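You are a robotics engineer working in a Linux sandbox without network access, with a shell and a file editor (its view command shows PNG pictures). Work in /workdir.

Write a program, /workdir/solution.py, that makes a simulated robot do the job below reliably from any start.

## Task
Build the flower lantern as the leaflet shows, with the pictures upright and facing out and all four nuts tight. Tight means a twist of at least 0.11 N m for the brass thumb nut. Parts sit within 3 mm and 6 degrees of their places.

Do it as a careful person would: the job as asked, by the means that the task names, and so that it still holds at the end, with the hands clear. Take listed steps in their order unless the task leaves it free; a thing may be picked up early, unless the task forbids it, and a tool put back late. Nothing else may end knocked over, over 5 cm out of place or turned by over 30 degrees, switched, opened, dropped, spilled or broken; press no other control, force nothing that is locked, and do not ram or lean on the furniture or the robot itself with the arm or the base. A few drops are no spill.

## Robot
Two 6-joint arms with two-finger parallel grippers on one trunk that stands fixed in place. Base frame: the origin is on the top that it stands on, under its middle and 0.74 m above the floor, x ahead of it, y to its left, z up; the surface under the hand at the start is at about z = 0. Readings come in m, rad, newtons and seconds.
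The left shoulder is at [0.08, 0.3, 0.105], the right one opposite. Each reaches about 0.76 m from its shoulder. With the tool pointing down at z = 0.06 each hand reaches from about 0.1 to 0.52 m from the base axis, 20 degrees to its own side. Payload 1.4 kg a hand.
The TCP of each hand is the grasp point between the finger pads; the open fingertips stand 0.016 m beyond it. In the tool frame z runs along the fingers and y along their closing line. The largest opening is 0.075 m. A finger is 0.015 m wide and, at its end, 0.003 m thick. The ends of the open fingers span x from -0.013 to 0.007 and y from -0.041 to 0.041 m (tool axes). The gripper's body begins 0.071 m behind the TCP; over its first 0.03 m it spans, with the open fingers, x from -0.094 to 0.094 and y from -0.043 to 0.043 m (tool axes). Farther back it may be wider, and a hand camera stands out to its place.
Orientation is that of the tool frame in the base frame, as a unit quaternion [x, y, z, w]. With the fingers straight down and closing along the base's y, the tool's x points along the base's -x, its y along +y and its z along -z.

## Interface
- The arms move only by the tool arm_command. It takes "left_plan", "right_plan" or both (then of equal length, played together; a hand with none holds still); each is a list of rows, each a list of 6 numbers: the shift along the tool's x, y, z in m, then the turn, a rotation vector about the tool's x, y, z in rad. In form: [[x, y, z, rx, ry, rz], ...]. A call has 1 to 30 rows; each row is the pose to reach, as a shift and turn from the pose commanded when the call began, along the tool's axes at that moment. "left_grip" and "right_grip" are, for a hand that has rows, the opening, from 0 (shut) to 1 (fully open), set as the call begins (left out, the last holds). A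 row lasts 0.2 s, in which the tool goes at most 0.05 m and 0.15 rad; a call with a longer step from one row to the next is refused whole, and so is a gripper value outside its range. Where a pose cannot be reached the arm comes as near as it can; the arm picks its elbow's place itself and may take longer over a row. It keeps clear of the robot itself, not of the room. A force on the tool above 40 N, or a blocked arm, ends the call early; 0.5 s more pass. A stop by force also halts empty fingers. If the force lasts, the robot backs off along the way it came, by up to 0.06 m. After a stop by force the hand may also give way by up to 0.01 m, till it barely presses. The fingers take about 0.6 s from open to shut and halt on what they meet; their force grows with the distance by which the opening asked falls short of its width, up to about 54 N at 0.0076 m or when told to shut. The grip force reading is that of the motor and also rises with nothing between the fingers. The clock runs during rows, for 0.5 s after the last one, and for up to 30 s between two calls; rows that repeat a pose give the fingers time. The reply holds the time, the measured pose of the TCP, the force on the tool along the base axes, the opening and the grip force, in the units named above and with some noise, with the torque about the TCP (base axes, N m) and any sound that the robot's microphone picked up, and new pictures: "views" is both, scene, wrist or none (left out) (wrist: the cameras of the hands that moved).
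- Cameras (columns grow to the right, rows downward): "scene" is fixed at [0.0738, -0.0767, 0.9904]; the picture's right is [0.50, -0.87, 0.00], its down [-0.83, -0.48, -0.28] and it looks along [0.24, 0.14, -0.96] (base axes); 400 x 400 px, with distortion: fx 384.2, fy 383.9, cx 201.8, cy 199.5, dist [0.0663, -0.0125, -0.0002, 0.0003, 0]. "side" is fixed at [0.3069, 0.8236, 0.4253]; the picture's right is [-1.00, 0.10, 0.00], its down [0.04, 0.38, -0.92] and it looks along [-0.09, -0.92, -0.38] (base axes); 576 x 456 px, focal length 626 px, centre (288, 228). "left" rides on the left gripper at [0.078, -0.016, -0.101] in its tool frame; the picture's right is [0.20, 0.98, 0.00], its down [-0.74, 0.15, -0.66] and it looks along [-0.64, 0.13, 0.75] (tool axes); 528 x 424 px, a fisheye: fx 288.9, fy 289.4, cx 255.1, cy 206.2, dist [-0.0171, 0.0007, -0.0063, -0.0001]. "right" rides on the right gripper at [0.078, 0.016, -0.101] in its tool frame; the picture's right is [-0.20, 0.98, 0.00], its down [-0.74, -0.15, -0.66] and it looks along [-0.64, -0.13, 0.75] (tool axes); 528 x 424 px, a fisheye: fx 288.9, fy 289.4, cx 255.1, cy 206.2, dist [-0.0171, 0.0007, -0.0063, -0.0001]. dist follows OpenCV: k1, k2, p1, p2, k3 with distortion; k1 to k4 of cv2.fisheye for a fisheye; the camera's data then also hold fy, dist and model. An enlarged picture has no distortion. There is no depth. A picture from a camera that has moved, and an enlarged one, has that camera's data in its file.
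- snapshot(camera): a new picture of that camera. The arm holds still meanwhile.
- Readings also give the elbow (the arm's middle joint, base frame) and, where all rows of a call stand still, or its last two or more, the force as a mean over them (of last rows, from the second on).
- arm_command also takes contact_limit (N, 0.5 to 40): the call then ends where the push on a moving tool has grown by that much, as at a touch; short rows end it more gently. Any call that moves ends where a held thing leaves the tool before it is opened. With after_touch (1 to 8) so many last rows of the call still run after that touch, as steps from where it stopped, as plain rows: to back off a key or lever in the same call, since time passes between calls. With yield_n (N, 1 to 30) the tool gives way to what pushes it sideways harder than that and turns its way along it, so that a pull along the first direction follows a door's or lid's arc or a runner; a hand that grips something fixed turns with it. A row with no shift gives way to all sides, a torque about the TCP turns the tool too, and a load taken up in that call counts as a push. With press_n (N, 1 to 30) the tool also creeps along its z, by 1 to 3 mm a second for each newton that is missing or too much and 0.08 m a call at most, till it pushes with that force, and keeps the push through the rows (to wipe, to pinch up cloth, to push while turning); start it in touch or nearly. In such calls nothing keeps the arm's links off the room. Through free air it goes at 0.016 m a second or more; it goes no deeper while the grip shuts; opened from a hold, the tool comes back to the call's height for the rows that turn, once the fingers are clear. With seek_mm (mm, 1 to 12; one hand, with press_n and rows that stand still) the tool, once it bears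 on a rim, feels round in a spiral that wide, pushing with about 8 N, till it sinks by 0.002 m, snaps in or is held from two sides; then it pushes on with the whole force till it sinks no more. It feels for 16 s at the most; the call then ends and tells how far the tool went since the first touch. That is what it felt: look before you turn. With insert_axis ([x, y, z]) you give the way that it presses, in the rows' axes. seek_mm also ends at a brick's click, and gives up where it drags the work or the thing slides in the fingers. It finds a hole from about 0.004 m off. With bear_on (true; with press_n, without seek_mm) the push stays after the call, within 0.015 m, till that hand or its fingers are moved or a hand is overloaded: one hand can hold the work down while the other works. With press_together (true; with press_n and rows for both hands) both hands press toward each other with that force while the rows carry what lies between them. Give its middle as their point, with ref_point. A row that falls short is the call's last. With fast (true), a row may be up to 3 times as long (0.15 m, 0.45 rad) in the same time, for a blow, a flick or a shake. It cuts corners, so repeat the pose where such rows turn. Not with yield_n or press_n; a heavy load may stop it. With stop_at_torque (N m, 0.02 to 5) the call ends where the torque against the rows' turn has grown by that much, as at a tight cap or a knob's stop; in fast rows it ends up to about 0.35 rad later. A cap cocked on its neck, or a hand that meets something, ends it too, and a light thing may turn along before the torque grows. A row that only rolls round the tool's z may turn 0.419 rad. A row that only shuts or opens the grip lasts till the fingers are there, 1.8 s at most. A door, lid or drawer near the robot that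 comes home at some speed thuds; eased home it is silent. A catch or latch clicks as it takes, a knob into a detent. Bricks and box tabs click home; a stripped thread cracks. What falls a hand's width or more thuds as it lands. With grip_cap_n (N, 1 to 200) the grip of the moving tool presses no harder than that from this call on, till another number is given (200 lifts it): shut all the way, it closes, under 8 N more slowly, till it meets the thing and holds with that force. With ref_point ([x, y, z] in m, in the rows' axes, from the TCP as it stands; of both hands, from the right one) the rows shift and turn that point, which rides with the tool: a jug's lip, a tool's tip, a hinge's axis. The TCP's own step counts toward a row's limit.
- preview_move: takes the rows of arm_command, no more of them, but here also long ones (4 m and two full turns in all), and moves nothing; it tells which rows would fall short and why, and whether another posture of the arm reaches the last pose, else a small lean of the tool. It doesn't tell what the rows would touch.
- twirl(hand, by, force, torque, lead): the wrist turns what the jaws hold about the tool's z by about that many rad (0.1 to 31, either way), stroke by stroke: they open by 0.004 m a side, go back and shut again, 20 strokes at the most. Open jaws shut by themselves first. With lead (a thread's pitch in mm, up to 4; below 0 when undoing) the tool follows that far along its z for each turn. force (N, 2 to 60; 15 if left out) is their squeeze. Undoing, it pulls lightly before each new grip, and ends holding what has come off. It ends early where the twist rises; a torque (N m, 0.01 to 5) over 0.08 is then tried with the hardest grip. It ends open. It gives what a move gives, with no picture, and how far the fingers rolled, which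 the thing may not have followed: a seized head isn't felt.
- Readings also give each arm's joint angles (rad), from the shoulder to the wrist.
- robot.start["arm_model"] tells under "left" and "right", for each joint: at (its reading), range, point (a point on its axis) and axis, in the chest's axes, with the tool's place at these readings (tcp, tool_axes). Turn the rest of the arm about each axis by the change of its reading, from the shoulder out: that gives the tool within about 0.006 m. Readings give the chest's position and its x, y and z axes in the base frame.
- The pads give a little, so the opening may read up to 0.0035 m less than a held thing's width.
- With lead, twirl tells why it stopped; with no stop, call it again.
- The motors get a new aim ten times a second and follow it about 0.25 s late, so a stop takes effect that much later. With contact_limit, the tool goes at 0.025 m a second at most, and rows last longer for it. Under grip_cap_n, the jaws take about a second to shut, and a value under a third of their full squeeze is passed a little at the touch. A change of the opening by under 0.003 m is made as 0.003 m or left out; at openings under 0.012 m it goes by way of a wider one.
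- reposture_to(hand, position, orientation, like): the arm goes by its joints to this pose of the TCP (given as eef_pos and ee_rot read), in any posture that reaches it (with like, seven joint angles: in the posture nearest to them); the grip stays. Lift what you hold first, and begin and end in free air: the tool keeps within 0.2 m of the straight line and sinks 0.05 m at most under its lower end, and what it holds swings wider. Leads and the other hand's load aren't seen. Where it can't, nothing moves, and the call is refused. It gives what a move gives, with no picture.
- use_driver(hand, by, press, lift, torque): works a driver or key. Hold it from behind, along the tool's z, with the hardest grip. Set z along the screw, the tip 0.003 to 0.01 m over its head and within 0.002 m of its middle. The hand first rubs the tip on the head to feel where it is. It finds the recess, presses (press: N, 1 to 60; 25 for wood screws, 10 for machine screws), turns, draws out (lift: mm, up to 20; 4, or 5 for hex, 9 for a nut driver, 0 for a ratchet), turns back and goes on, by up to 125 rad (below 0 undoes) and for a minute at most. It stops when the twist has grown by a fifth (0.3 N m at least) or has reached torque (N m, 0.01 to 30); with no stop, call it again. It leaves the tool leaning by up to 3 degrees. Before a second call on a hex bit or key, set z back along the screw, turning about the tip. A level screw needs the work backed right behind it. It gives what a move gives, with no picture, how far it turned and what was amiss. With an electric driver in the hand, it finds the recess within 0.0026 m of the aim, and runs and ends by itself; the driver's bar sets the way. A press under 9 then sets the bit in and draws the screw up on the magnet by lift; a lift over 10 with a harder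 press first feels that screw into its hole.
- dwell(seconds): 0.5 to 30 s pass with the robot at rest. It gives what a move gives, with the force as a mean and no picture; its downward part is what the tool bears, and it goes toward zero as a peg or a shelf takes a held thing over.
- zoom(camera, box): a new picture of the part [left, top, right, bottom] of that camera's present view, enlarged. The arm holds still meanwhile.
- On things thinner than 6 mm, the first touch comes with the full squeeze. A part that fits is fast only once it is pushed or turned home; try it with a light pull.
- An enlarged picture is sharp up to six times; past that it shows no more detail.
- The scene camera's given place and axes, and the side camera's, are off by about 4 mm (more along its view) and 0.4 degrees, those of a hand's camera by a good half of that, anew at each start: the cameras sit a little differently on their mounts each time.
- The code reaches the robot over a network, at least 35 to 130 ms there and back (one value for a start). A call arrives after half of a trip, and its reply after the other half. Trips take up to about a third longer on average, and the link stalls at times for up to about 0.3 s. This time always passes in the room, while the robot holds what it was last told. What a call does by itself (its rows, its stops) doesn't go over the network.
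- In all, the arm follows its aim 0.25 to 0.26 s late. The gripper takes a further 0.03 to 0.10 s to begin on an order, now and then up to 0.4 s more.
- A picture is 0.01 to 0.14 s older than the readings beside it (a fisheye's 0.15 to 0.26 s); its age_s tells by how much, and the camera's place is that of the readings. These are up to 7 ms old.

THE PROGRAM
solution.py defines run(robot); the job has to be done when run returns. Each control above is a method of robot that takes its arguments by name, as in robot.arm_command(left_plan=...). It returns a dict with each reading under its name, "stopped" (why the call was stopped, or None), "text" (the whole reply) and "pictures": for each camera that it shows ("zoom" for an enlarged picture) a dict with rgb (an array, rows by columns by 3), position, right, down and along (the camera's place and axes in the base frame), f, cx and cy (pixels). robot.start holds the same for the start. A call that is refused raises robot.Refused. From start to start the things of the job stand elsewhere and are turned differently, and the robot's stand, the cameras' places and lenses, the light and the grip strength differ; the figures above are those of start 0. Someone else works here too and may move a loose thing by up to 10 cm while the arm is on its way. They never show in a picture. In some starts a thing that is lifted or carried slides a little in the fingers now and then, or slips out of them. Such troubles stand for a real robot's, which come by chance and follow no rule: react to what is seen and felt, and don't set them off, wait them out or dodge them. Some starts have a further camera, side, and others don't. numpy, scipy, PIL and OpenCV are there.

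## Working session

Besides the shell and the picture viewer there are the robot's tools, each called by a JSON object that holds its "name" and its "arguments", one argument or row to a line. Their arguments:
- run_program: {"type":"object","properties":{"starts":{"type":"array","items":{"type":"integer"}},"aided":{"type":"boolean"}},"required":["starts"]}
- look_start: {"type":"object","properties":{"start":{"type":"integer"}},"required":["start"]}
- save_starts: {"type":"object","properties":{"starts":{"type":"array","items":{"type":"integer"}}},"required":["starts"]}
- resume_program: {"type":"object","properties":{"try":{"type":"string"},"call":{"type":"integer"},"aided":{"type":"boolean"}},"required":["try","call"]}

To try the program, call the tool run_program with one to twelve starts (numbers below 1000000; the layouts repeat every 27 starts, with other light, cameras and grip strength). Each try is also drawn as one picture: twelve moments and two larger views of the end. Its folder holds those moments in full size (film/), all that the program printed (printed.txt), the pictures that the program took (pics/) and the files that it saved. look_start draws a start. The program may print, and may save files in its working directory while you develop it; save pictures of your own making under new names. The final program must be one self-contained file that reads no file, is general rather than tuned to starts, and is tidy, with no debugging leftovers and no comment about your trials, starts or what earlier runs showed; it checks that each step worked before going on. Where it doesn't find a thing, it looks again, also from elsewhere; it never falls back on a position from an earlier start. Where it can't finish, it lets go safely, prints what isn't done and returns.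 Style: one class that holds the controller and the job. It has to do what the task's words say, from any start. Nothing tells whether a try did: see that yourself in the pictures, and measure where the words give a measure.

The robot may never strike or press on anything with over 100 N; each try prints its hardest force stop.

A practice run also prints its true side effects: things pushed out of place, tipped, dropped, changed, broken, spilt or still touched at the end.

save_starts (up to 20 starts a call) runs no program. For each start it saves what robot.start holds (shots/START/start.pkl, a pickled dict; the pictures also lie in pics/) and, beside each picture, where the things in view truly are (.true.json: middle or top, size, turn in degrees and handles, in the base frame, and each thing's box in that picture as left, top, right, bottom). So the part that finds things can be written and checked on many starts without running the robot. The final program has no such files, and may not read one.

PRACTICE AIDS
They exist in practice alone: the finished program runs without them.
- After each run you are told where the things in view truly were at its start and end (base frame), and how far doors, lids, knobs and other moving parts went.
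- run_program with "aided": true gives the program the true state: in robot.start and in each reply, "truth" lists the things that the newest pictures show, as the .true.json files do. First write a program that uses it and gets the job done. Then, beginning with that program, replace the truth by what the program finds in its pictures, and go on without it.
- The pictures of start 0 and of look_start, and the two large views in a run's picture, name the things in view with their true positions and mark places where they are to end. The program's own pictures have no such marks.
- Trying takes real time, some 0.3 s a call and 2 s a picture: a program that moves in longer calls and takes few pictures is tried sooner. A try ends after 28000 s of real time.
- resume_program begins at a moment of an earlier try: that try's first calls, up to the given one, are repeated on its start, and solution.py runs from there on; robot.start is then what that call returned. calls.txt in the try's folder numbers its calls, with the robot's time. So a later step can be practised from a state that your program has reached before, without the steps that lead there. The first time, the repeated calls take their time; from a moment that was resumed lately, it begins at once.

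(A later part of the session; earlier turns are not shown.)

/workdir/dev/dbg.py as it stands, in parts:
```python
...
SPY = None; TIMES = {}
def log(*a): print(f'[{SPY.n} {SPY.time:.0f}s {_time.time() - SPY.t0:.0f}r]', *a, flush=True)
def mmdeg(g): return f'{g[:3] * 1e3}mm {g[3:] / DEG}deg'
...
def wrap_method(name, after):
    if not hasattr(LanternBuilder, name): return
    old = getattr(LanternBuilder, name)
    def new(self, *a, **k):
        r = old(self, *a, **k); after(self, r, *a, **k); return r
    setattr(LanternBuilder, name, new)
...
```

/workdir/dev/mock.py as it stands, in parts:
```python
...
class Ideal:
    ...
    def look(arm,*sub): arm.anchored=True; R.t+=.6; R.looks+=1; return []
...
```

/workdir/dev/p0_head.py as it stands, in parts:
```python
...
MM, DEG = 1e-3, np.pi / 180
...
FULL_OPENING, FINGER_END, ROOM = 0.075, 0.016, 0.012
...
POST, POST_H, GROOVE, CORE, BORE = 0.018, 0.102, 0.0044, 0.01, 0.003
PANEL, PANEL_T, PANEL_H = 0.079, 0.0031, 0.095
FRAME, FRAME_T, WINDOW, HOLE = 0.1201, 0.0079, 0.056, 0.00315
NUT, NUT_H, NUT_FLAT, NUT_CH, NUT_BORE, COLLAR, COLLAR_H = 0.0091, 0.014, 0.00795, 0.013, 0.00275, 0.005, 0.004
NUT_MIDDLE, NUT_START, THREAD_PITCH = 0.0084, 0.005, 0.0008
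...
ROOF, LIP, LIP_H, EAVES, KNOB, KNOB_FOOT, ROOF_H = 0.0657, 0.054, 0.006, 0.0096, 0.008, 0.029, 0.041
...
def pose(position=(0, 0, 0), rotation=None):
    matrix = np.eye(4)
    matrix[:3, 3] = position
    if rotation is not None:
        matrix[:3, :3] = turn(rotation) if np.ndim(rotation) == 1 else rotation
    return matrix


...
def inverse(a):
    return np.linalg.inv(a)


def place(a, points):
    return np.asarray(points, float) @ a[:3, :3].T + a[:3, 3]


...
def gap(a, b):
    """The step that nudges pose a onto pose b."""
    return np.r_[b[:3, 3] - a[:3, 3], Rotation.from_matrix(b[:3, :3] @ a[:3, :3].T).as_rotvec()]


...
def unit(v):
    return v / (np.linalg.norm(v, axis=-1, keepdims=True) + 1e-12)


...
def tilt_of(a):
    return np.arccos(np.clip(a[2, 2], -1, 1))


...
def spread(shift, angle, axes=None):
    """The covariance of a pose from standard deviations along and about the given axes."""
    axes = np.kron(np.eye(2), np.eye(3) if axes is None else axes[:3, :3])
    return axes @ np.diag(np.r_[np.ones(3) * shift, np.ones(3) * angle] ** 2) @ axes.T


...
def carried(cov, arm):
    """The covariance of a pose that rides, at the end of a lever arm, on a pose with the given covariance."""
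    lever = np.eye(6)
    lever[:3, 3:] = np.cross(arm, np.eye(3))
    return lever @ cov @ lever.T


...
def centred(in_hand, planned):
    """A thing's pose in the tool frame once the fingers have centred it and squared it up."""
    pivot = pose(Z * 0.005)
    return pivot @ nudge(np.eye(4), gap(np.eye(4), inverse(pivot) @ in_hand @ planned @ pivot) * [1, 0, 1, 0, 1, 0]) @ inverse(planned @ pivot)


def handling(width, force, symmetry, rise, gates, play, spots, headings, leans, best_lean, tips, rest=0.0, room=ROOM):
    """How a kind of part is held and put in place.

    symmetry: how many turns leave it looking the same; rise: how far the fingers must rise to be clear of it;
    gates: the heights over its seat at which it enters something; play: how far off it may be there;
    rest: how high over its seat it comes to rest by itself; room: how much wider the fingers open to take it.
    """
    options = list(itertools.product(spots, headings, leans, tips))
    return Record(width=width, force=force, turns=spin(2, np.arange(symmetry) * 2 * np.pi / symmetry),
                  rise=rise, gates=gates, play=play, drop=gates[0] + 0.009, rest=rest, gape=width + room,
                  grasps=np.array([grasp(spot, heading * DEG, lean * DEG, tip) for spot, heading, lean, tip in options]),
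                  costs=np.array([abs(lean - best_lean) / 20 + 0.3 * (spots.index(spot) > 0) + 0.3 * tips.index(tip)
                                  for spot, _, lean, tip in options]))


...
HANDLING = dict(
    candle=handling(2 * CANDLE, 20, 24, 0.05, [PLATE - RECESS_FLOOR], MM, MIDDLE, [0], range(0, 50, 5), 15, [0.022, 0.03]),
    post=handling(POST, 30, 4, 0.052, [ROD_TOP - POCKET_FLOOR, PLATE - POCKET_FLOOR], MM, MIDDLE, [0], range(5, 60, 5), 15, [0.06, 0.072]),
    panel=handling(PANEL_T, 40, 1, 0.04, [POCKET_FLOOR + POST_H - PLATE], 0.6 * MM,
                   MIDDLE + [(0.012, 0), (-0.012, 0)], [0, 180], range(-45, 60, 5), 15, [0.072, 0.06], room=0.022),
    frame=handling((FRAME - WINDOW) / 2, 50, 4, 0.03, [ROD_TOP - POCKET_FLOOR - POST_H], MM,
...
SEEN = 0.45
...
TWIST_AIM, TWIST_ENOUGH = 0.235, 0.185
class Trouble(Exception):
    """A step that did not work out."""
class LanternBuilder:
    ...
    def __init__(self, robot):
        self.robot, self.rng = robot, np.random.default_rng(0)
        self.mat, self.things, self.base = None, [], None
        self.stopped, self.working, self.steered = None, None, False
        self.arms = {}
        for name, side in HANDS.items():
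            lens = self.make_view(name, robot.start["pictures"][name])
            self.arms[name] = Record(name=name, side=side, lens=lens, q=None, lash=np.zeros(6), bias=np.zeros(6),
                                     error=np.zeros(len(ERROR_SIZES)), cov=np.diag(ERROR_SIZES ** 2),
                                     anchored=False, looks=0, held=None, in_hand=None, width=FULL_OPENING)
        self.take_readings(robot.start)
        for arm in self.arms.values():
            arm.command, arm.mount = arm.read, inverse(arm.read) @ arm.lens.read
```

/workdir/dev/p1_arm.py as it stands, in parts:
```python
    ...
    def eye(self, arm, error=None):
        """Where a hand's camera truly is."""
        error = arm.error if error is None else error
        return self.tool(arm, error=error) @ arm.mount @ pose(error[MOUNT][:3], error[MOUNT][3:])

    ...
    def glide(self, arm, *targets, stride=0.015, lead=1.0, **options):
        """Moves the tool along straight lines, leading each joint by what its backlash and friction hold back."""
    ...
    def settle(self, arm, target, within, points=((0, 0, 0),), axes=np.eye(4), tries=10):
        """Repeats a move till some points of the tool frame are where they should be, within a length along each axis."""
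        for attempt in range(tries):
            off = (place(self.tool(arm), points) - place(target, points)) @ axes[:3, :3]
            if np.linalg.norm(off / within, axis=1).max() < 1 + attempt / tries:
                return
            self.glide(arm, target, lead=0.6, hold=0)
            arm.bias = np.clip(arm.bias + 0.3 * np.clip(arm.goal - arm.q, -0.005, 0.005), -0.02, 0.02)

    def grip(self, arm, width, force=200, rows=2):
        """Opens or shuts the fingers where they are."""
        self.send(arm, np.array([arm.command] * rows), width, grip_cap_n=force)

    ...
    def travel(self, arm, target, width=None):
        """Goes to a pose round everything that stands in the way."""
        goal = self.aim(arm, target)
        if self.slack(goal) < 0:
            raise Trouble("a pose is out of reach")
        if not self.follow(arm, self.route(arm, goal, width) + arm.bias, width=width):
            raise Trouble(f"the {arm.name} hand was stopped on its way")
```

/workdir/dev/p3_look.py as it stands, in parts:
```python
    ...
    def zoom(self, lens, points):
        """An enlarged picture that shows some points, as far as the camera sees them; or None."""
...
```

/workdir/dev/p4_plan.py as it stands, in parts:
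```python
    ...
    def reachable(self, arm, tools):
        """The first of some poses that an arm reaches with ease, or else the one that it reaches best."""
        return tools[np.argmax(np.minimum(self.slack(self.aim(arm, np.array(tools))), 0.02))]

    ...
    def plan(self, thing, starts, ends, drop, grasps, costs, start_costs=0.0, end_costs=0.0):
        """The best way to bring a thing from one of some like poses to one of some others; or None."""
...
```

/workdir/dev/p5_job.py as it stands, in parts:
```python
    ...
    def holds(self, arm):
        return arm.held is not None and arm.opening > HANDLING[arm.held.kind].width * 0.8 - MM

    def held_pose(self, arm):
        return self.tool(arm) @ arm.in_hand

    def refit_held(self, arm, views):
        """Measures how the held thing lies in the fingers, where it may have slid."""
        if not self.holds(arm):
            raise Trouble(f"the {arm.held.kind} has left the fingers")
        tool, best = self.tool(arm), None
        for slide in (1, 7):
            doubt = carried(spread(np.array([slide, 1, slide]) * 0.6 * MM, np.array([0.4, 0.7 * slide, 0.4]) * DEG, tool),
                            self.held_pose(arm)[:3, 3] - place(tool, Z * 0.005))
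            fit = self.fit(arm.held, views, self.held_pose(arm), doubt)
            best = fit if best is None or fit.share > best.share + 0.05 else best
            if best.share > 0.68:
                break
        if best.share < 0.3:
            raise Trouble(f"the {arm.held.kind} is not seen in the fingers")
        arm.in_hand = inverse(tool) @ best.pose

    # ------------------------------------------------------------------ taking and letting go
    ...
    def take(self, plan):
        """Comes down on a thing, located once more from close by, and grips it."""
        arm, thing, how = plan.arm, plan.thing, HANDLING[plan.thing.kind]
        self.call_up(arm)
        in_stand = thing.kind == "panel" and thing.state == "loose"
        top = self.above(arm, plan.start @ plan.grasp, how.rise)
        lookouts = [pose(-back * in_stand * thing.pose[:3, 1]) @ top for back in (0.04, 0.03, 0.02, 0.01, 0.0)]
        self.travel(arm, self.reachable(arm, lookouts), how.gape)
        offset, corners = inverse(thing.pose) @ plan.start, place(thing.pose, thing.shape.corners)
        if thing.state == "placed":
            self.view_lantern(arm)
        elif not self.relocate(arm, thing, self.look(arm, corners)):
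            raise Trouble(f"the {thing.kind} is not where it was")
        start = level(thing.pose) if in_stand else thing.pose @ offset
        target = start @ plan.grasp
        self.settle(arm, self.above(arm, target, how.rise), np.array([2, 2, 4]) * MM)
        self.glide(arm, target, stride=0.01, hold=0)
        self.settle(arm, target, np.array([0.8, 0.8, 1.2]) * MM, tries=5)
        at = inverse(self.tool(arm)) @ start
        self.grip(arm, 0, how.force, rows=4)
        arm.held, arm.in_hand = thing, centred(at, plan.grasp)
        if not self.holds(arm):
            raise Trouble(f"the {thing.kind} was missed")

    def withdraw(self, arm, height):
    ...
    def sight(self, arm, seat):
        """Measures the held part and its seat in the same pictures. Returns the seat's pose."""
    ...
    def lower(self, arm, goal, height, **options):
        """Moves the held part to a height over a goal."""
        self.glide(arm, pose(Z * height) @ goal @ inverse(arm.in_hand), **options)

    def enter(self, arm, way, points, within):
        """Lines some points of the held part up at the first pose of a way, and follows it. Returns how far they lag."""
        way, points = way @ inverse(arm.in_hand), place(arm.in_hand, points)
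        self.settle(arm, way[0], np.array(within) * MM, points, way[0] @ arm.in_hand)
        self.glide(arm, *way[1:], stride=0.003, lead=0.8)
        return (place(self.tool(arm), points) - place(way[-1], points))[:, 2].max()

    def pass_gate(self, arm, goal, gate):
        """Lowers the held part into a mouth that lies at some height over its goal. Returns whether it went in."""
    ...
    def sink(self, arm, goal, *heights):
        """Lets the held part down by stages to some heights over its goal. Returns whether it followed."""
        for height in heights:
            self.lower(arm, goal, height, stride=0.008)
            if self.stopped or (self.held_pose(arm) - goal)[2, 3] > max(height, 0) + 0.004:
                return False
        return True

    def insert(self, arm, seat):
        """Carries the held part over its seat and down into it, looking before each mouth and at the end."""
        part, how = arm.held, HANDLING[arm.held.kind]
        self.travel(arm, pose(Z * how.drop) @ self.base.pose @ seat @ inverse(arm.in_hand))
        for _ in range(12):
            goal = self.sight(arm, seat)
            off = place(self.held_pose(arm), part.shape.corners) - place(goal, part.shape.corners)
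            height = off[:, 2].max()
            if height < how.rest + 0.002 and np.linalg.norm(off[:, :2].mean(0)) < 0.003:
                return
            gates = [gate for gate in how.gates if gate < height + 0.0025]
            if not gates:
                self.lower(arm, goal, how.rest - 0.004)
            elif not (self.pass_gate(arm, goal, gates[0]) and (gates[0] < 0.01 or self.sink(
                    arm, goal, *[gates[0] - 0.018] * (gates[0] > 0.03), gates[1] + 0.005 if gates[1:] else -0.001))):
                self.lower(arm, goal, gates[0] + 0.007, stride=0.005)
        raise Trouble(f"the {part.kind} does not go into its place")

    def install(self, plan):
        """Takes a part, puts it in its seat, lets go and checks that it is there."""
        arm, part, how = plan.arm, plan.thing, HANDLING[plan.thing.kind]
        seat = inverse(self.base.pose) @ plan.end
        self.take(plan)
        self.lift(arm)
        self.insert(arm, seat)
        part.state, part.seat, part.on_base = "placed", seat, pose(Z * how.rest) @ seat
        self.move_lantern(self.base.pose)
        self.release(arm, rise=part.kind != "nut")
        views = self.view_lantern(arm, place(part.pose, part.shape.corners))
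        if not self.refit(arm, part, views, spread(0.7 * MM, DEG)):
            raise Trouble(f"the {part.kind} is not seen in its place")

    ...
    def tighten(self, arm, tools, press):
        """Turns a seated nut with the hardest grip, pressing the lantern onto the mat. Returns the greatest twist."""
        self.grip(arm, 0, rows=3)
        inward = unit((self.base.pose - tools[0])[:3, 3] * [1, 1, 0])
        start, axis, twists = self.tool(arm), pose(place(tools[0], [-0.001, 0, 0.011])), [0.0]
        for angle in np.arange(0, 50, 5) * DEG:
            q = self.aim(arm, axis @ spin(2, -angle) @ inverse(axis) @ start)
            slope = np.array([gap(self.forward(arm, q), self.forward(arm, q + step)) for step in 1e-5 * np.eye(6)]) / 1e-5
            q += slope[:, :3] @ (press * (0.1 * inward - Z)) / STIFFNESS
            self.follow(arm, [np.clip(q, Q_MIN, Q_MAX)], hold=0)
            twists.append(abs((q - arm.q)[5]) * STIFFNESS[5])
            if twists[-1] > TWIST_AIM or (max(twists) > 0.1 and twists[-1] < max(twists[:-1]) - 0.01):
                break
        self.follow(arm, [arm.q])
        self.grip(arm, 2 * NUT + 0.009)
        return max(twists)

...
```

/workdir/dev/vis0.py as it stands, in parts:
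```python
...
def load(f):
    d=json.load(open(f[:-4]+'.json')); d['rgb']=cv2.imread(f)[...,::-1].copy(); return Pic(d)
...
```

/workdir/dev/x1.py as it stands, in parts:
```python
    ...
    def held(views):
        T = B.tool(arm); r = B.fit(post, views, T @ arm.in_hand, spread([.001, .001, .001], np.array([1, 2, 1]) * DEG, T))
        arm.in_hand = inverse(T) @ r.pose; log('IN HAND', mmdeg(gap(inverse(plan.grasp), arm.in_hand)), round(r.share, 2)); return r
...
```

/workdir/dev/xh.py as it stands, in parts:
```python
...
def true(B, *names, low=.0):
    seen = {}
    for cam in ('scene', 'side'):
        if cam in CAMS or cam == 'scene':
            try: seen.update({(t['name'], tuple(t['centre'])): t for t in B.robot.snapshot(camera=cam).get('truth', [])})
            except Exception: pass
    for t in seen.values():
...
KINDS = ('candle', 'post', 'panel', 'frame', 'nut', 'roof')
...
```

```bash
cd /workdir/dev; cat dbg.py xh.py x7.py truth.py mk.sh mock.py off.py
```

```text
# ---- development only: logging
import time as _time, pickle as _pickle, os as _os, traceback as _tb
np.set_printoptions(precision=2, suppress=True, linewidth=200, sign=' ')
class Spy:
    def __init__(s, r): s.r = r; s.start = r.start; s.Refused = r.Refused; s.n = 0; s.last = r.start; s.t0 = _time.time(); s.time = 0
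    def __getattr__(s, name):
        def f(**k):
            s.n += 1; t0 = _time.time(); rep = getattr(s.r, name)(**k); TIMES[name] = TIMES.get(name, 0) + _time.time() - t0
            if name != 'zoom':
                s.last = rep if 'time_s' in rep else s.last; s.time = rep.get('time_s', s.time)
                if rep.get('stopped'): log('STOPPED', name, rep['stopped'])
                for l in rep['text'].split('\n'):
                    if not l.startswith(('left', 'right', 'chest', 'time_s', 'taken')) and l.strip(): log('   TEXT', l[:260])
            return rep
        return f
SPY = None; TIMES = {}
def log(*a): print(f'[{SPY.n} {SPY.time:.0f}s {_time.time() - SPY.t0:.0f}r]', *a, flush=True)
def mmdeg(g): return f'{g[:3] * 1e3}mm {g[3:] / DEG}deg'
def draw(B, view, items):
    im = np.clip(view.rgb * 1.2, 0, 255).astype(np.uint8)[..., ::-1].copy()
    for edges, at, bl in items:
        l = B.outline(view, edges, at, bl)
        if not l.shows.any(): continue
        o, c = B.match(view, l, 2.)
        for p, n, ok in zip(l.pixels[l.shows], l.normals[l.shows], (c > .4) & (abs(o) < 1.3)):
            t = n[::-1] * [1, -1] * 1.5
            cv2.line(im, tuple(((p - t) * 16).astype(int)), tuple(((p + t) * 16).astype(int)), (255, 255, 0) if ok else (0, 0, 255), 1, cv2.LINE_AA, 4)
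    return im[::-1, ::-1].copy() if view.camera in HANDS else im
def wrap_method(name, after):
    if not hasattr(LanternBuilder, name): return
    old = getattr(LanternBuilder, name)
    def new(self, *a, **k):
        r = old(self, *a, **k); after(self, r, *a, **k); return r
    setattr(LanternBuilder, name, new)
VERBOSE = 1; SAVE = True
def _fit(B, r, thing, views, at, prior, edges=None, coarse=True, **k):
    if VERBOSE > 1: log('   fit', thing.kind, thing.state, mmdeg(gap(at, r.pose)), 'share', round(r.share, 2), r.count, 'sd', np.sqrt(np.diag(r.cov))[:3] * 1e3)
    if SAVE:
        for v in views:
            if hasattr(v, 'n'):
                v.items[id(thing)] = (thing.shape.edges if edges is None else edges, r.pose, B.blockers(B.arms.get(v.camera), [thing])); PENDING[v.n] = (B, v)
PENDING = {}
def flush():
    _os.makedirs('dbg', exist_ok=True)
    for n, (B, v) in PENDING.items(): cv2.imwrite(f'dbg/{n:04d}.jpg', draw(B, v, v.items.values()))
    PENDING.clear()
def _zoom(B, v, *a, **k):
    flush()
    if v: v.n = SPY.n; v.items = {}
wrap_method('fit', _fit); wrap_method('zoom', _zoom)
def _grid(B, r, view, prior):
    if VERBOSE > 1: log('   grid', view.camera, *((mmdeg(gap(view.pose, r.pose)), round(r.share, 2), 'sd', np.sqrt(np.diag(inverse(r.information + np.eye(6))))[:3] * 1e3) if r else ('none',)))
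wrap_method('fit_grid', _grid)
wrap_method('anchor', lambda B, r, arm, *a: log('anchor', arm.name, arm.anchored))
def _cal(B, r, arm):
    sd = np.sqrt(np.diag(arm.cov)); log('calibrated', arm.name, 'foot', mmdeg(arm.error[FOOT_ERROR]), 'off', arm.error[OFFSET] / DEG, 'mount', mmdeg(arm.error[MOUNT]), 'sd', sd[MOUNT][:3] * 1e3, 'lash', arm.error[LASH] / DEG)
wrap_method('calibrate', _cal)
def _settle(B, r, arm, *a, **k):
    if VERBOSE > 2: log('   settled', 'bias', arm.bias * 1e3, 'F', arm.force)
wrap_method('settle', _settle)
def begin(robot):
    global SPY
    SPY = Spy(robot); return LanternBuilder(SPY)
def by_truth(B):
    r = B.robot.snapshot(camera='scene'); t = B.robot.start['truth'] + r['truth']
    B.things = things_from_truth(B, list({(x['name'], round(x['centre'][0], 2), round(x['centre'][1], 2)): x for x in t}.values())); B.mat = mat_from(B.things); B.base = next(t for t in B.things if t.kind == 'base')
    log(len(B.things), 'things')
def save_state(B):
    flush(); _pickle.dump({k: v for k, v in vars(B).items() if k != 'robot'}, open(f'state{SPY.n}.pkl', 'wb')); log('STATE saved', {k: round(v) for k, v in TIMES.items()}, 'cpu', round(_time.process_time()))
def load_state(robot, path):
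    global SPY
    SPY = Spy(robot); B = LanternBuilder.__new__(LanternBuilder); B.robot = SPY; vars(B).update(_pickle.load(open(path, 'rb')))
    SPY.n = int(path.split('state')[-1][:-4])
    for t in B.things: t.shape = SHAPES.get(t.kind, t.shape)
    if 'left_eef_pos' in robot.start: B.take_readings(robot.start)
    return B
def third_view(B, cam, points):
    p = B.robot.start['pictures'].get(cam) or B.robot.snapshot(camera=cam)['pictures'][cam]
    return B.zoom(B.make_view(cam, p), points)
def before_method(name, before):
    old = getattr(LanternBuilder, name)
    def new(self, *a, **k):
        before(self, *a, **k); return old(self, *a, **k)
    setattr(LanternBuilder, name, new)
def _lean(G): return round(np.arctan2(-G[2, 0], -G[2, 2]) / DEG)
for _n in ('install', 'steer', 'set_aside'):
    before_method(_n, lambda B, p, _n=_n: log('==', _n.upper(), p.thing.kind, p.arm.name, 'at', p.start[:3, 3] * 1e3, 'lean', _lean(p.grasp), 'cost', round(p.cost, 1), *((f'turn {wrap(yaw_of(p.bases[-1]) - yaw_of(B.base.pose)) / DEG:.0f}', (p.bases[-1] - B.base.pose)[:2, 3] * 1e3) if _n == 'steer' else ())))
wrap_method('take', lambda B, r, p: log('TOOK', p.thing.kind, 'opening', p.arm.opening, mmdeg(gap(inverse(p.grasp), p.arm.in_hand))))
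wrap_method('enter', lambda B, r, arm, *a: log('   lag', round(r * 1e3, 1), 'F', arm.force))
wrap_method('sight', lambda B, g, arm, seat: log('   REL', arm.held.kind, mmdeg(gap(g, B.held_pose(arm))), 'F', arm.force))
wrap_method('tighten', lambda B, r, *a: log('   TWIST', round(r, 3)))
wrap_method('install', lambda B, r, p: log('   SEATED', p.thing.kind, mmdeg(gap(p.thing.seat, p.thing.on_base))))
wrap_method('steer', lambda B, r, p: log('   STEERED', mmdeg(gap(p.bases[-1], B.base.pose))))
def _refit(B, r, arm, thing, *a):
    if thing.kind == 'nut' and thing.state == 'placed': log('   nut', r, mmdeg(gap(thing.seat, thing.on_base))[:22])
wrap_method('refit', _refit)
def true(B, *names, low=.0):
    seen = {}
    for cam in ('scene', 'side'):
        if cam in CAMS or cam == 'scene':
            try: seen.update({(t['name'], tuple(t['centre'])): t for t in B.robot.snapshot(camera=cam).get('truth', [])})
            except Exception: pass
    for t in seen.values():
        if any(t['name'].endswith(n) for n in names) and t['centre'][2] > low: log('      TRUE', t['name'], t['centre'], t['yaw'], t['tilt'])
CAMS = ('side',)
KINDS = ('candle', 'post', 'panel', 'frame', 'nut', 'roof')
def job(B):
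    try:
        for kind in KINDS:
            while not B.done(kind):
                B.advance(kind); save_state(B)
        for a in B.arms.values(): B.park(a)
        log('ALL DONE')
    except Exception as e:
        log('FAILED', repr(e), ' '.join(f'{f.name}:{f.lineno}' for f in _tb.extract_tb(e.__traceback__)[1:] if f.name != 'new')); save_state(B)
        true(B, *KINDS, 'base')
    finally: flush()
def run(robot):
    global VERBOSE
    VERBOSE = 2
    B = begin(robot); by_truth(B); B.rise()
    for a in B.arms.values(): B.park(a)
    by_truth(B); log({k: len(B.loose(k)) for k in KINDS}); save_state(B)
    job(B)

# ---- development only: things from the truth
def things_from_truth(B, truth):
    kinds = {'base': 'base', 'post': 'post', 'panel': 'panel', 'frame': 'frame', 'nut': 'nut', 'candle': 'candle', 'roof': 'roof'}
    seen = {(t['name'], tuple(t['centre'])): t for t in truth}
    out = []
    for t in seen.values():
        kind = next((k for k in kinds if t['name'].endswith(k)), None)
        if kind is None: continue
        R = turn(Z * t['yaw'] * DEG)
        if kind == 'panel': R = R @ turn(-X * 3 * DEG)
        if kind == 'nut': R = R @ turn(X * t['tilt'] * DEG)
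        at = pose(t['centre'], R) @ pose(-Z * t['size'][2] / 2)
        if kind != 'panel' and t['tilt'] == 0: at[2, 3] = round(t['foot_top_z'][0] / .009) * .009
        out.append(Record(kind=kind, pose=at, shape=SHAPES[kind], state='loose', twist=0.))
    for t in list(out):
        k = dict(panel='stand', post='peg').get(t.kind)
        if k: out.append(Record(kind=k, pose=pose([*t.pose[:2, 3], MAT_TOP], Z * yaw_of(t.pose)), shape=SHAPES[k], state='fixed'))
    out.append(Record(kind='rails', pose=mat_from(out) @ pose([.06, -.16, 0], Z * np.pi / 2), shape=SHAPES['rails'], state='fixed'))
    return out
def mat_from(things):
    P = np.array(sorted(t.pose[:3, 3].tolist() for t in things if t.kind == 'post'))
    yaw = np.arctan2(*(P[-1] - P[0])[1::-1])
    return pose([*P.mean(0)[:2], MAT_TOP], Z * yaw) @ pose(-Y * .125)
#!/bin/bash
cd /workdir/dev; cat p[0-9]_*.py truth.py dbg.py $@ > ../solution.py
python3 -m py_compile ../solution.py
"ideal robot: checks the planning and the code paths of the whole job"
from off import *
import traceback
class Ideal:
    def __init__(s,B):
        s.B=B; s.t=0; s.n=0; s.cmd={n:a.read.copy() for n,a in B.arms.items()}; s.read=dict(s.cmd); s.open={n:.075 for n in B.arms}; s.width=0; s.looks=0; s.clip=0
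    def reply(s):
        r=dict(stopped=None,time_s=s.t)
        for n in s.cmd:
            r.update({n+'_eef_pos':s.read[n][:3,3],n+'_ee_rot':Rotation.from_matrix(s.read[n][:3,:3]).as_quat(),n+'_opening':s.open[n],n+'_contact_force':[0,0,0],n+'_torque':[0,0,0]})
        return r
    def arm_command(s,fast=False,**k):
        s.n+=1
        for n,a in s.B.arms.items():
            rows=k.get(n+'_plan')
            if rows is None: continue
            assert 1<=len(rows)<=30
            P=[np.eye(4)]+[pose(r[:3],r[3:]) for r in rows]
            for p,q in zip(P,P[1:]):
                g=gap(p,q); assert np.linalg.norm(g[:3])<=.05*(3 if fast else 1) and np.linalg.norm(g[3:])<=.15*(3 if fast else 1),g
            s.cmd[n]=s.cmd[n]@P[-1]; q=B.joints(a,s.cmd[n])
            d=q-a.q; q=a.q+np.sign(d)*np.maximum(abs(d)-STICTION*.8,0)
            s.read[n]=B.forward(a,np.clip(q,Q_MIN,Q_MAX)); s.t+=.2*len(rows)+.6
            if n+'_grip' in k: s.open[n]=max(k[n+'_grip']*.075,s.width)
        return s.reply()
def mock(s,seed):
    global B
    B=fake(s); R=B.robot=Ideal(B); rng=np.random.default_rng(seed); B.rng=rng
    for a in B.arms.values(): a.error=rng.normal(size=39)*ERROR_SIZES*.8; a.error[LASH]=-.1*DEG; a.error[PLAY]=0
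    def look(arm,*sub): arm.anchored=True; R.t+=.6; R.looks+=1; return []
    B.look=look; B.fit=lambda thing,views,at,prior,*a,**k: Record(pose=at,share=1.,cov=prior,count=99)
    take,tighten=B.take,B.tighten
    def take2(plan): R.width=HANDLING[plan.thing.kind].width; return take(plan)
    B.take=take2; B.tighten=lambda *a: tighten(*a)*0+.22
    return B,R
if __name__=='__main__':
  seed=int(os.environ.get('SEED',0))
  for s in [int(a) for a in sys.argv[1:]] or LAYOUTS:
    B,R=mock(s,seed*100+s); out=[]; t0=time.process_time()
    for name in ('install','steer','set_aside'):
        def f(plan,old=getattr(B,name),name=name): out.append(dict(install='',steer='S',set_aside='T')[name]+f'{plan.arm.name[0]}{plan.cost:.1f}'); return old(plan)
        setattr(B,name,f)
    try:
        B.rise()
        for a in B.arms.values(): B.park(a)
        for kind in ('candle','post','panel','frame','nut','roof'):
            out.append(kind[:3]+':'); k=0
            while not B.done(kind):
                B.advance(kind); k+=1; assert k<20
        for a in B.arms.values(): B.park(a)
    except Exception as e: out.append('FAIL '+repr(e)+' '+' '.join(f'{f.name}:{f.lineno}' for f in traceback.extract_tb(e.__traceback__)[1:]))
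    print(f'{s:2d} {R.t:.0f}s {R.n}c {R.looks}l cpu{time.process_time()-t0:.0f}',' '.join(out),flush=True)
"offline helpers"
import sys,pickle,glob,numpy as np,cv2,types,time
from mont import mont
np.set_printoptions(precision=2,suppress=True,linewidth=200)
def build(*files):
    m=types.ModuleType('sol'); exec(compile(''.join(open('/workdir/dev/'+f).read() for f in files),'sol','exec'),m.__dict__); return m
def logpics(run):
    for e in pickle.load(open(glob.glob(f'/workdir/runs/{run}/log.pkl')[0],'rb')):
        if 'pic' in e: yield e,dict(e['pic'],rgb=cv2.imdecode(e['pic']['rgb'],1))
def draw(B,view,items,up=1):
    im=np.clip(view.rgb*1.3,0,255).astype(np.uint8)[...,::-1].copy()
    if up!=1: im=cv2.resize(im,None,fx=up,fy=up,interpolation=cv2.INTER_CUBIC)
    for edges,at,bl in items:
        l=B.outline(view,edges,at,bl)
        if not l.shows.any(): continue
        o,c=B.match(view,l,2.)
        for p,n,ok in zip((l.pixels[l.shows]+.5)*up-.5,l.normals[l.shows],(c>.4)&(abs(o)<1.3)):
            t=n[::-1]*[1,-1]*1.5
            cv2.line(im,tuple(((p-t)*16).astype(int)),tuple(((p+t)*16).astype(int)),(255,255,0) if ok else (0,0,255),1,cv2.LINE_AA,4)
    return im[::-1,::-1].copy() if view.camera in ('left','right') else im
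import json,os
PARTS=sorted(f for f in os.listdir('/workdir/dev') if f[0]=='p' and f[1].isdigit() and f[2]=='_')
S=build(*PARTS,'truth.py'); globals().update({k:v for k,v in vars(S).items() if k[0]!='_'})
def truth_of(s): return [t for f in glob.glob(f'/workdir/shots/{s}/pics/*.true.json') for t in json.load(open(f))['things']]
def fake(s):
    d=pickle.load(open(f'/workdir/shots/{s}/start.pkl','rb')); B=S.LanternBuilder(types.SimpleNamespace(start=d))
    B.things=things_from_truth(B,truth_of(s)); B.mat=mat_from(B.things); B.base=next(t for t in B.things if t.kind=='base'); return B
LAYOUTS=[s for s in range(27) if s!=15]
def state(path):
    B=S.LanternBuilder.__new__(S.LanternBuilder); vars(B).update(pickle.load(open('/workdir/runs/'+path+'.pkl','rb')))
    for t in B.things: t.shape=S.SHAPES.get(t.kind,t.shape)
    return B
def picview(run,n,camera='left'):
    calls=[int(l.split()[0]) for l in open(f'/workdir/runs/{run}/calls.txt') if l.split()[-1]=='zoom']
    fs=sorted(glob.glob(f'/workdir/runs/{run}/pics/*_zoom.png'),key=lambda f:int(f.split('/')[-1].split('_')[0])); f=fs[calls.index(n)+len(fs)-len(calls)]
    j=json.load(open(f[:-4]+'.json')); j['rgb']=cv2.imread(f)[...,::-1]
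    return S.LanternBuilder.make_view(camera,j)
```

```bash
cd /workdir/dev; mkdir -p bak; cp p*.py bak/; python3 - <<'EOF'
import re
def sub(f, a, b, n=1):
    s = open(f).read(); assert s.count(a) >= 1, (f, a); open(f, 'w').write(s.replace(a, b, n))
sub('p0_head.py', '0.079, 0.0031, 0.095', '0.079, 0.003, 0.095')
sub('p0_head.py', '0.013, 0.00275, 0.005, 0.004', '0.013, 0.0028, 0.006, 0.004')
sub('p0_head.py', 'best_lean, tips, rest=0.0, room=ROOM):', 'best_lean, tips, rest=0.0, room=ROOM, aside=0.0):')
sub('p0_head.py', '''room: how much wider the fingers open to take it.
''', '''room: how much wider the fingers open to take it;
    aside: how far beside its way in it waits, clear of what it would hit if it had slid in the fingers.
''')
sub('p0_head.py', 'drop=gates[0] + 0.009, rest=rest, gape=width + room,', 'drop=gates[0] + 0.012, rest=rest, gape=width + room, aside=aside,')
sub('p0_head.py', '[0.072, 0.06], room=0.022),', '[0.072, 0.06], room=0.022, aside=0.0125),')
sub('p0_head.py', 'held=None, in_hand=None,', 'held=None, in_hand=None, in_eye=None,')
sub('p1_arm.py', '''        """Repeats a move till some points of the tool frame are where they should be, within a length along each axis."""
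        for attempt in range(tries):
            off = (place(self.tool(arm), points) - place(target, points)) @ axes[:3, :3]
            if np.linalg.norm(off / within, axis=1).max() < 1 + attempt / tries:
                return
            self.glide(arm, target, lead=0.6, hold=0)
            arm.bias = np.clip(arm.bias + 0.3 * np.clip(arm.goal - arm.q, -0.005, 0.005), -0.02, 0.02)
''', '''        """Repeats a move till some points of the tool frame are in place, within a length along each axis.

        Returns whether they came near, and were not held up by something.
        """
        def miss():
            return np.linalg.norm((place(self.tool(arm), points) - place(target, points)) @ axes[:3, :3] / within, axis=1).max()

        bias = arm.bias
        for attempt in range(tries):
            if miss() < 1 + attempt / tries:
                return True
            self.glide(arm, target, lead=0.6, hold=0)
            arm.bias = np.clip(arm.bias + 0.3 * np.clip(arm.goal - arm.q, -0.005, 0.005), -0.02, 0.02)
        if miss() > 3:
            arm.bias = bias
        return miss() <= 3
''')
sub('p5_job.py', '''        tool, best = self.tool(arm), None
        for slide in (1, 7):
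            doubt = carried(spread(np.array([slide, 1, slide]) * 0.6 * MM, np.array([0.4, 0.7 * slide, 0.4]) * DEG, tool),
                            self.held_pose(arm)[:3, 3] - place(tool, Z * 0.005))
            fit = self.fit(arm.held, views, self.held_pose(arm), doubt)
            best = fit if best is None or fit.share > best.share + 0.05 else best
            if best.share > 0.68:
                break
        if best.share < 0.3:
            raise Trouble(f"the {arm.held.kind} is not seen in the fingers")
        arm.in_hand = inverse(tool) @ best.pose
''', '''        stayed = self.fit_held(arm, views, (0.3, 0.08), (0.3, 0.05))
        slid = self.fit_held(arm, views, (5, 0.08), (5, 0.05))
        best = slid if slid.share > stayed.share + 0.06 else stayed
        if best.share < 0.3:
            raise Trouble(f"the {arm.held.kind} is not seen in the fingers")
        arm.in_hand = inverse(self.tool(arm)) @ best.pose
        if best is slid:
            arm.in_eye = inverse(self.eye(arm)) @ best.pose
''')
sub('p5_job.py', '''    def refit_held(self, arm, views):
''', '''    def fit_held(self, arm, views, shifts, angles):
        """Fits the held thing, with doubts in millimetres and degrees in the plane of the pads and out of it."""
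        tool, at = self.tool(arm), self.eye(arm) @ arm.in_eye
        doubt = spread(np.take(shifts, [0, 1, 0]) * MM, np.take(angles, [1, 0, 1]) * DEG, tool)
        return self.fit(arm.held, views, at, carried(doubt, at[:3, 3] - place(tool, Z * 0.005)))

    def refit_held(self, arm, views):
''')
sub('p5_job.py', '''        at = inverse(self.tool(arm)) @ start
        self.grip(arm, 0, how.force, rows=4)
        arm.held, arm.in_hand = thing, centred(at, plan.grasp)
        if not self.holds(arm):
            raise Trouble(f"the {thing.kind} was missed")
''', '''        arm.held, arm.in_hand = thing, inverse(plan.grasp)
        self.grip(arm, 0, how.force, rows=4)
        if not self.holds(arm):
            raise Trouble(f"the {thing.kind} was missed")
        views = self.look(arm, place(start, thing.shape.corners))
        arm.in_eye = inverse(self.eye(arm)) @ self.tool(arm) @ centred(inverse(self.tool(arm)) @ start, plan.grasp)
        fit = self.fit_held(arm, views, (0.4, 0.8), (0.25, 0.6))
        if fit.share >= SEEN:
            arm.in_eye = inverse(self.eye(arm)) @ fit.pose
        arm.in_hand = inverse(self.tool(arm)) @ self.eye(arm) @ arm.in_eye
''')
sub('p5_job.py', '''        self.settle(arm, way[0], np.array(within) * MM, points, way[0] @ arm.in_hand)
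        self.glide''', '''        if not self.settle(arm, way[0], np.array(within) * MM, points, way[0] @ arm.in_hand):
            return np.inf
        self.glide''')
s = open('p5_job.py').read()
a = s.index('    def insert(self'); b = s.index('    def install(self')
s = s[:a] + '''    def insert(self, arm, seat):
        """Carries the held part over its seat and down into it, looking before each mouth and at the end."""
        part, how, misses = arm.held, HANDLING[arm.held.kind], 0

        def over(goal, height, aside=0.0):
            return pose(Z * height) @ goal @ inverse(arm.in_hand) @ pose(Y * arm.side * aside)

        self.travel(arm, self.reachable(arm, [over(self.base.pose @ seat, how.drop - less * MM, how.aside) for less in (0, 2, 4)]))
        for _ in range(16):
            goal = self.sight(arm, seat)
            off = place(self.held_pose(arm), part.shape.corners) - place(goal, part.shape.corners)
            height, astray = off[:, 2].max(), np.linalg.norm(off[:, :2].mean(0))
            if height < how.rest + 0.002 and astray < 0.003:
                return
            gates = [gate for gate in how.gates if gate < height + 0.0025]
            if not gates:
                self.lower(arm, goal, how.rest - 0.004)
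            elif astray > 0.005 and height > how.gates[0]:
                self.glide(arm, over(goal, gates[0] + 0.008, how.aside), over(goal, gates[0] + 0.007), stride=0.005)
            else:
                dither = unit((goal - self.eye(arm))[:3, 3] * [1, 1, 0]) * how.play * (0, 0, 1, -1, 2, -2)[misses % 6]
                if not (self.pass_gate(arm, pose(dither) @ goal, gates[0]) and (gates[0] < 0.01 or self.sink(
                        arm, goal, *[gates[0] - 0.018] * (gates[0] > 0.03), gates[1] + 0.005 if gates[1:] else -0.001))):
                    misses, up = misses + 1, gates[0] + 0.008 - (self.held_pose(arm) - goal)[2, 3]
                    self.glide(arm, pose(Z * max(up, 0.004)) @ self.tool(arm), stride=0.005)
        raise Trouble(f"the {part.kind} does not go into its place")

''' + s[b:]
open('p5_job.py', 'w').write(s)
sub('p5_job.py', '''            if twists[-1] > TWIST_AIM or (max(twists) > 0.1 and twists[-1] < max(twists[:-1]) - 0.01):
                break
''', '''            if twists[-1] > TWIST_AIM or (max(twists) > 0.15 and twists[-1] < max(twists[:-1]) - 0.01):
                break
        self.twists = twists
''')
sub('dbg.py', "lambda B, r, *a: log('   TWIST', round(r, 3)))", "lambda B, r, *a: log('   TWIST', round(r, 3), np.array(B.twists) * 100))")
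EOF
python3 - <<'EOF'
import json,glob
for f in glob.glob('/workdir/shots/3/pics/*scene.true.json'):
    j=json.load(open(f)); print([k for k in j]); 
    for t in j['things']:
        if t['name'].endswith(('panel','roof','base')): print(t)
EOF
ls /workdir/runs/023_start3/pics | head -8; python3 -c "
import json,glob
f=sorted(glob.glob('/workdir/runs/023_start3/pics/*zoom.json'))[0]; print(open(f).read()[:600])"; (SEED=1 python3 mock.py 0 1 2 3 4 5 6 7 8 9 10 11 12 > /tmp/m1.txt 2>&1 &  SEED=1 python3 mock.py 13 14 16 17 18 19 20 21 22 23 24 25 26 > /tmp/m2.txt 2>&1; wait); cat /tmp/m1.txt /tmp/m2.txt | cut -c1-24 | paste -sd' '; grep -h FAIL /tmp/m1.txt /tmp/m2.txt | cut -c1-400
```

```text
['time_s', 'things']
{'name': 'lantern base', 'centre': [0.315, 0.1, 0.077], 'size': [0.13, 0.13, 0.135], 'yaw': -90.0, 'tilt': 0, 'foot_top_z': [0.009, 0.144], 'box': [148, 156, 212, 229]}
{'name': 'flower panel', 'centre': [0.222, 0.325, 0.056], 'size': [0.079, 0.003, 0.095], 'yaw': -90.0, 'tilt': 3, 'foot_top_z': [0.009, 0.104], 'box': [62, 194, 98, 213]}
{'name': 'flower panel', 'centre': [0.286, 0.325, 0.056], 'size': [0.079, 0.003, 0.095], 'yaw': -90.0, 'tilt': 3, 'foot_top_z': [0.009, 0.104], 'box': [67, 167, 107, 190]}
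{'name': 'flower panel', 'centre': [0.35, 0.325, 0.056], 'size': [0.079, 0.003, 0.095], 'yaw': -90.0, 'tilt': 3, 'foot_top_z': [0.009, 0.104], 'box': [77, 143, 115, 167]}
{'name': 'flower panel', 'centre': [0.414, 0.325, 0.056], 'size': [0.079, 0.003, 0.095], 'yaw': -90.0, 'tilt': 3, 'foot_top_z': [0.009, 0.104], 'box': [90, 123, 123, 145]}
{'name': 'lantern roof', 'centre': [0.099, -0.082, 0.021], 'size': [0.066, 0.066, 0.041], 'yaw': -75.0, 'tilt': 0, 'foot_top_z': [0.0, 0.041], 'box': [214, 287, 242, 317]}
000_left.json
000_left.png
000_right.json
000_right.png
000_scene.json
000_scene.png
000_side.json
000_side.png
{"position": [0.1529, -0.0929, 0.2847], "right": [-0.2476, 0.9607, 0.1249], "down": [0.5664, 0.039, 0.8233], "along": [0.786, 0.2747, -0.5538], "f": 313.2, "cx": 232.0, "cy": 348.2, "age_s": 0.19}
 0 821s 378c 116l cpu15   1 864s 426c 112l cpu12   2 911s 447c 122l cpu15   3 830s 389c 113l cpu18   4 844s 387c 116l cpu17   5 783s 376c 106l cpu14   6 836s 433c 116l cpu12   7 856s 403c 116l cpu14   8 766s 360c 112l cpu13   9 912s 475c 121l cpu15  10 813s 398c 118l cpu15  11 832s 401c 119l cpu15  12 804s 393c 113l cpu13  13 835s 434c 109l cpu14  14 824s 434c 115l cpu11  16 792s 383c 112l cpu14  17 833s 409c 116l cpu12  18 883s 444c 122l cpu16  19 859s 448c 119l cpu12  20 848s 437c 122l cpu15  21 836s 376c 113l cpu13  22 812s 425c 115l cpu14  23 829s 401c 112l cpu12  24 789s 409c 109l cpu11  25 811s 386c 109l cpu10  26 831s 403c 112l cpu15 Traceback (most recent call last):
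  File "<stdin>", line 124, in <module>
  File "<stdin>", line 3, in sub
AssertionError: ('dbg.py', "lambda B, r, *a: log('   TWIST', round(r, 3)))")
```

```bash
cd /workdir/dev; python3 - <<'EOF'
def sub(f, a, b, n=1):
    s = open(f).read(); assert s.count(a) >= 1, (f, a); open(f, 'w').write(s.replace(a, b, n))
sub('xh.py', "lambda B, r, *a: log('   TWIST', round(r, 3)))", "lambda B, r, *a: log('   TWIST', round(r, 3), np.array(B.twists) * 100))")
sub('dbg.py', "*a, flush=True)", "*a, file=LOG, flush=True)")
sub('dbg.py', "SPY = None; TIMES = {}", "SPY = None; TIMES = {}; LOG = open('log.txt', 'w')")
sub('dbg.py', "            if name != 'zoom':", "            s.truth = rep.get('truth', [])\n            if name != 'zoom':")
sub('xh.py', "def true(B", '''def vs_truth(thing, at):
    h = dict(base=.135, post=POST_H, panel=PANEL_H, frame=.008, nut=NUT_H, candle=.061, roof=ROOF_H)[thing.kind]
    c = place(at, Z * h / 2); ts = [t for t in getattr(SPY, 'truth', []) if t['name'].endswith(thing.kind)]
    if not ts: return ''
    t = min(ts, key=lambda t: np.linalg.norm(t['centre'] - c)); return f"T{np.round((c - t['centre']) * 1e3, 1)} tilt {tilt_of(at) / DEG:.1f}/{t['tilt']}"
wrap_method('refit_held', lambda B, r, arm, views: log('   HELD', mmdeg(gap(B.plan_now, arm.in_hand)), vs_truth(arm.held, B.held_pose(arm))))
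def _took(B, r, p): B.plan_now = p.arm.in_hand; log('   GRIPPED', vs_truth(p.thing, B.held_pose(p.arm)))
wrap_method('take', _took)
wrap_method('settle', lambda B, r, *a, **k: r or log('   not settled'))
def true(B''')
sub('xh.py', "        log('ALL DONE')\n", "        log('ALL DONE'); print('ALL DONE', SPY.time)\n")
sub('xh.py', "        true(B, *KINDS, 'base')\n", "        true(B, *KINDS, 'base'); print('FAILED', repr(e), SPY.time)\n")
EOF
./mk.sh xh.py x7.py
```

```text
(no output)
```

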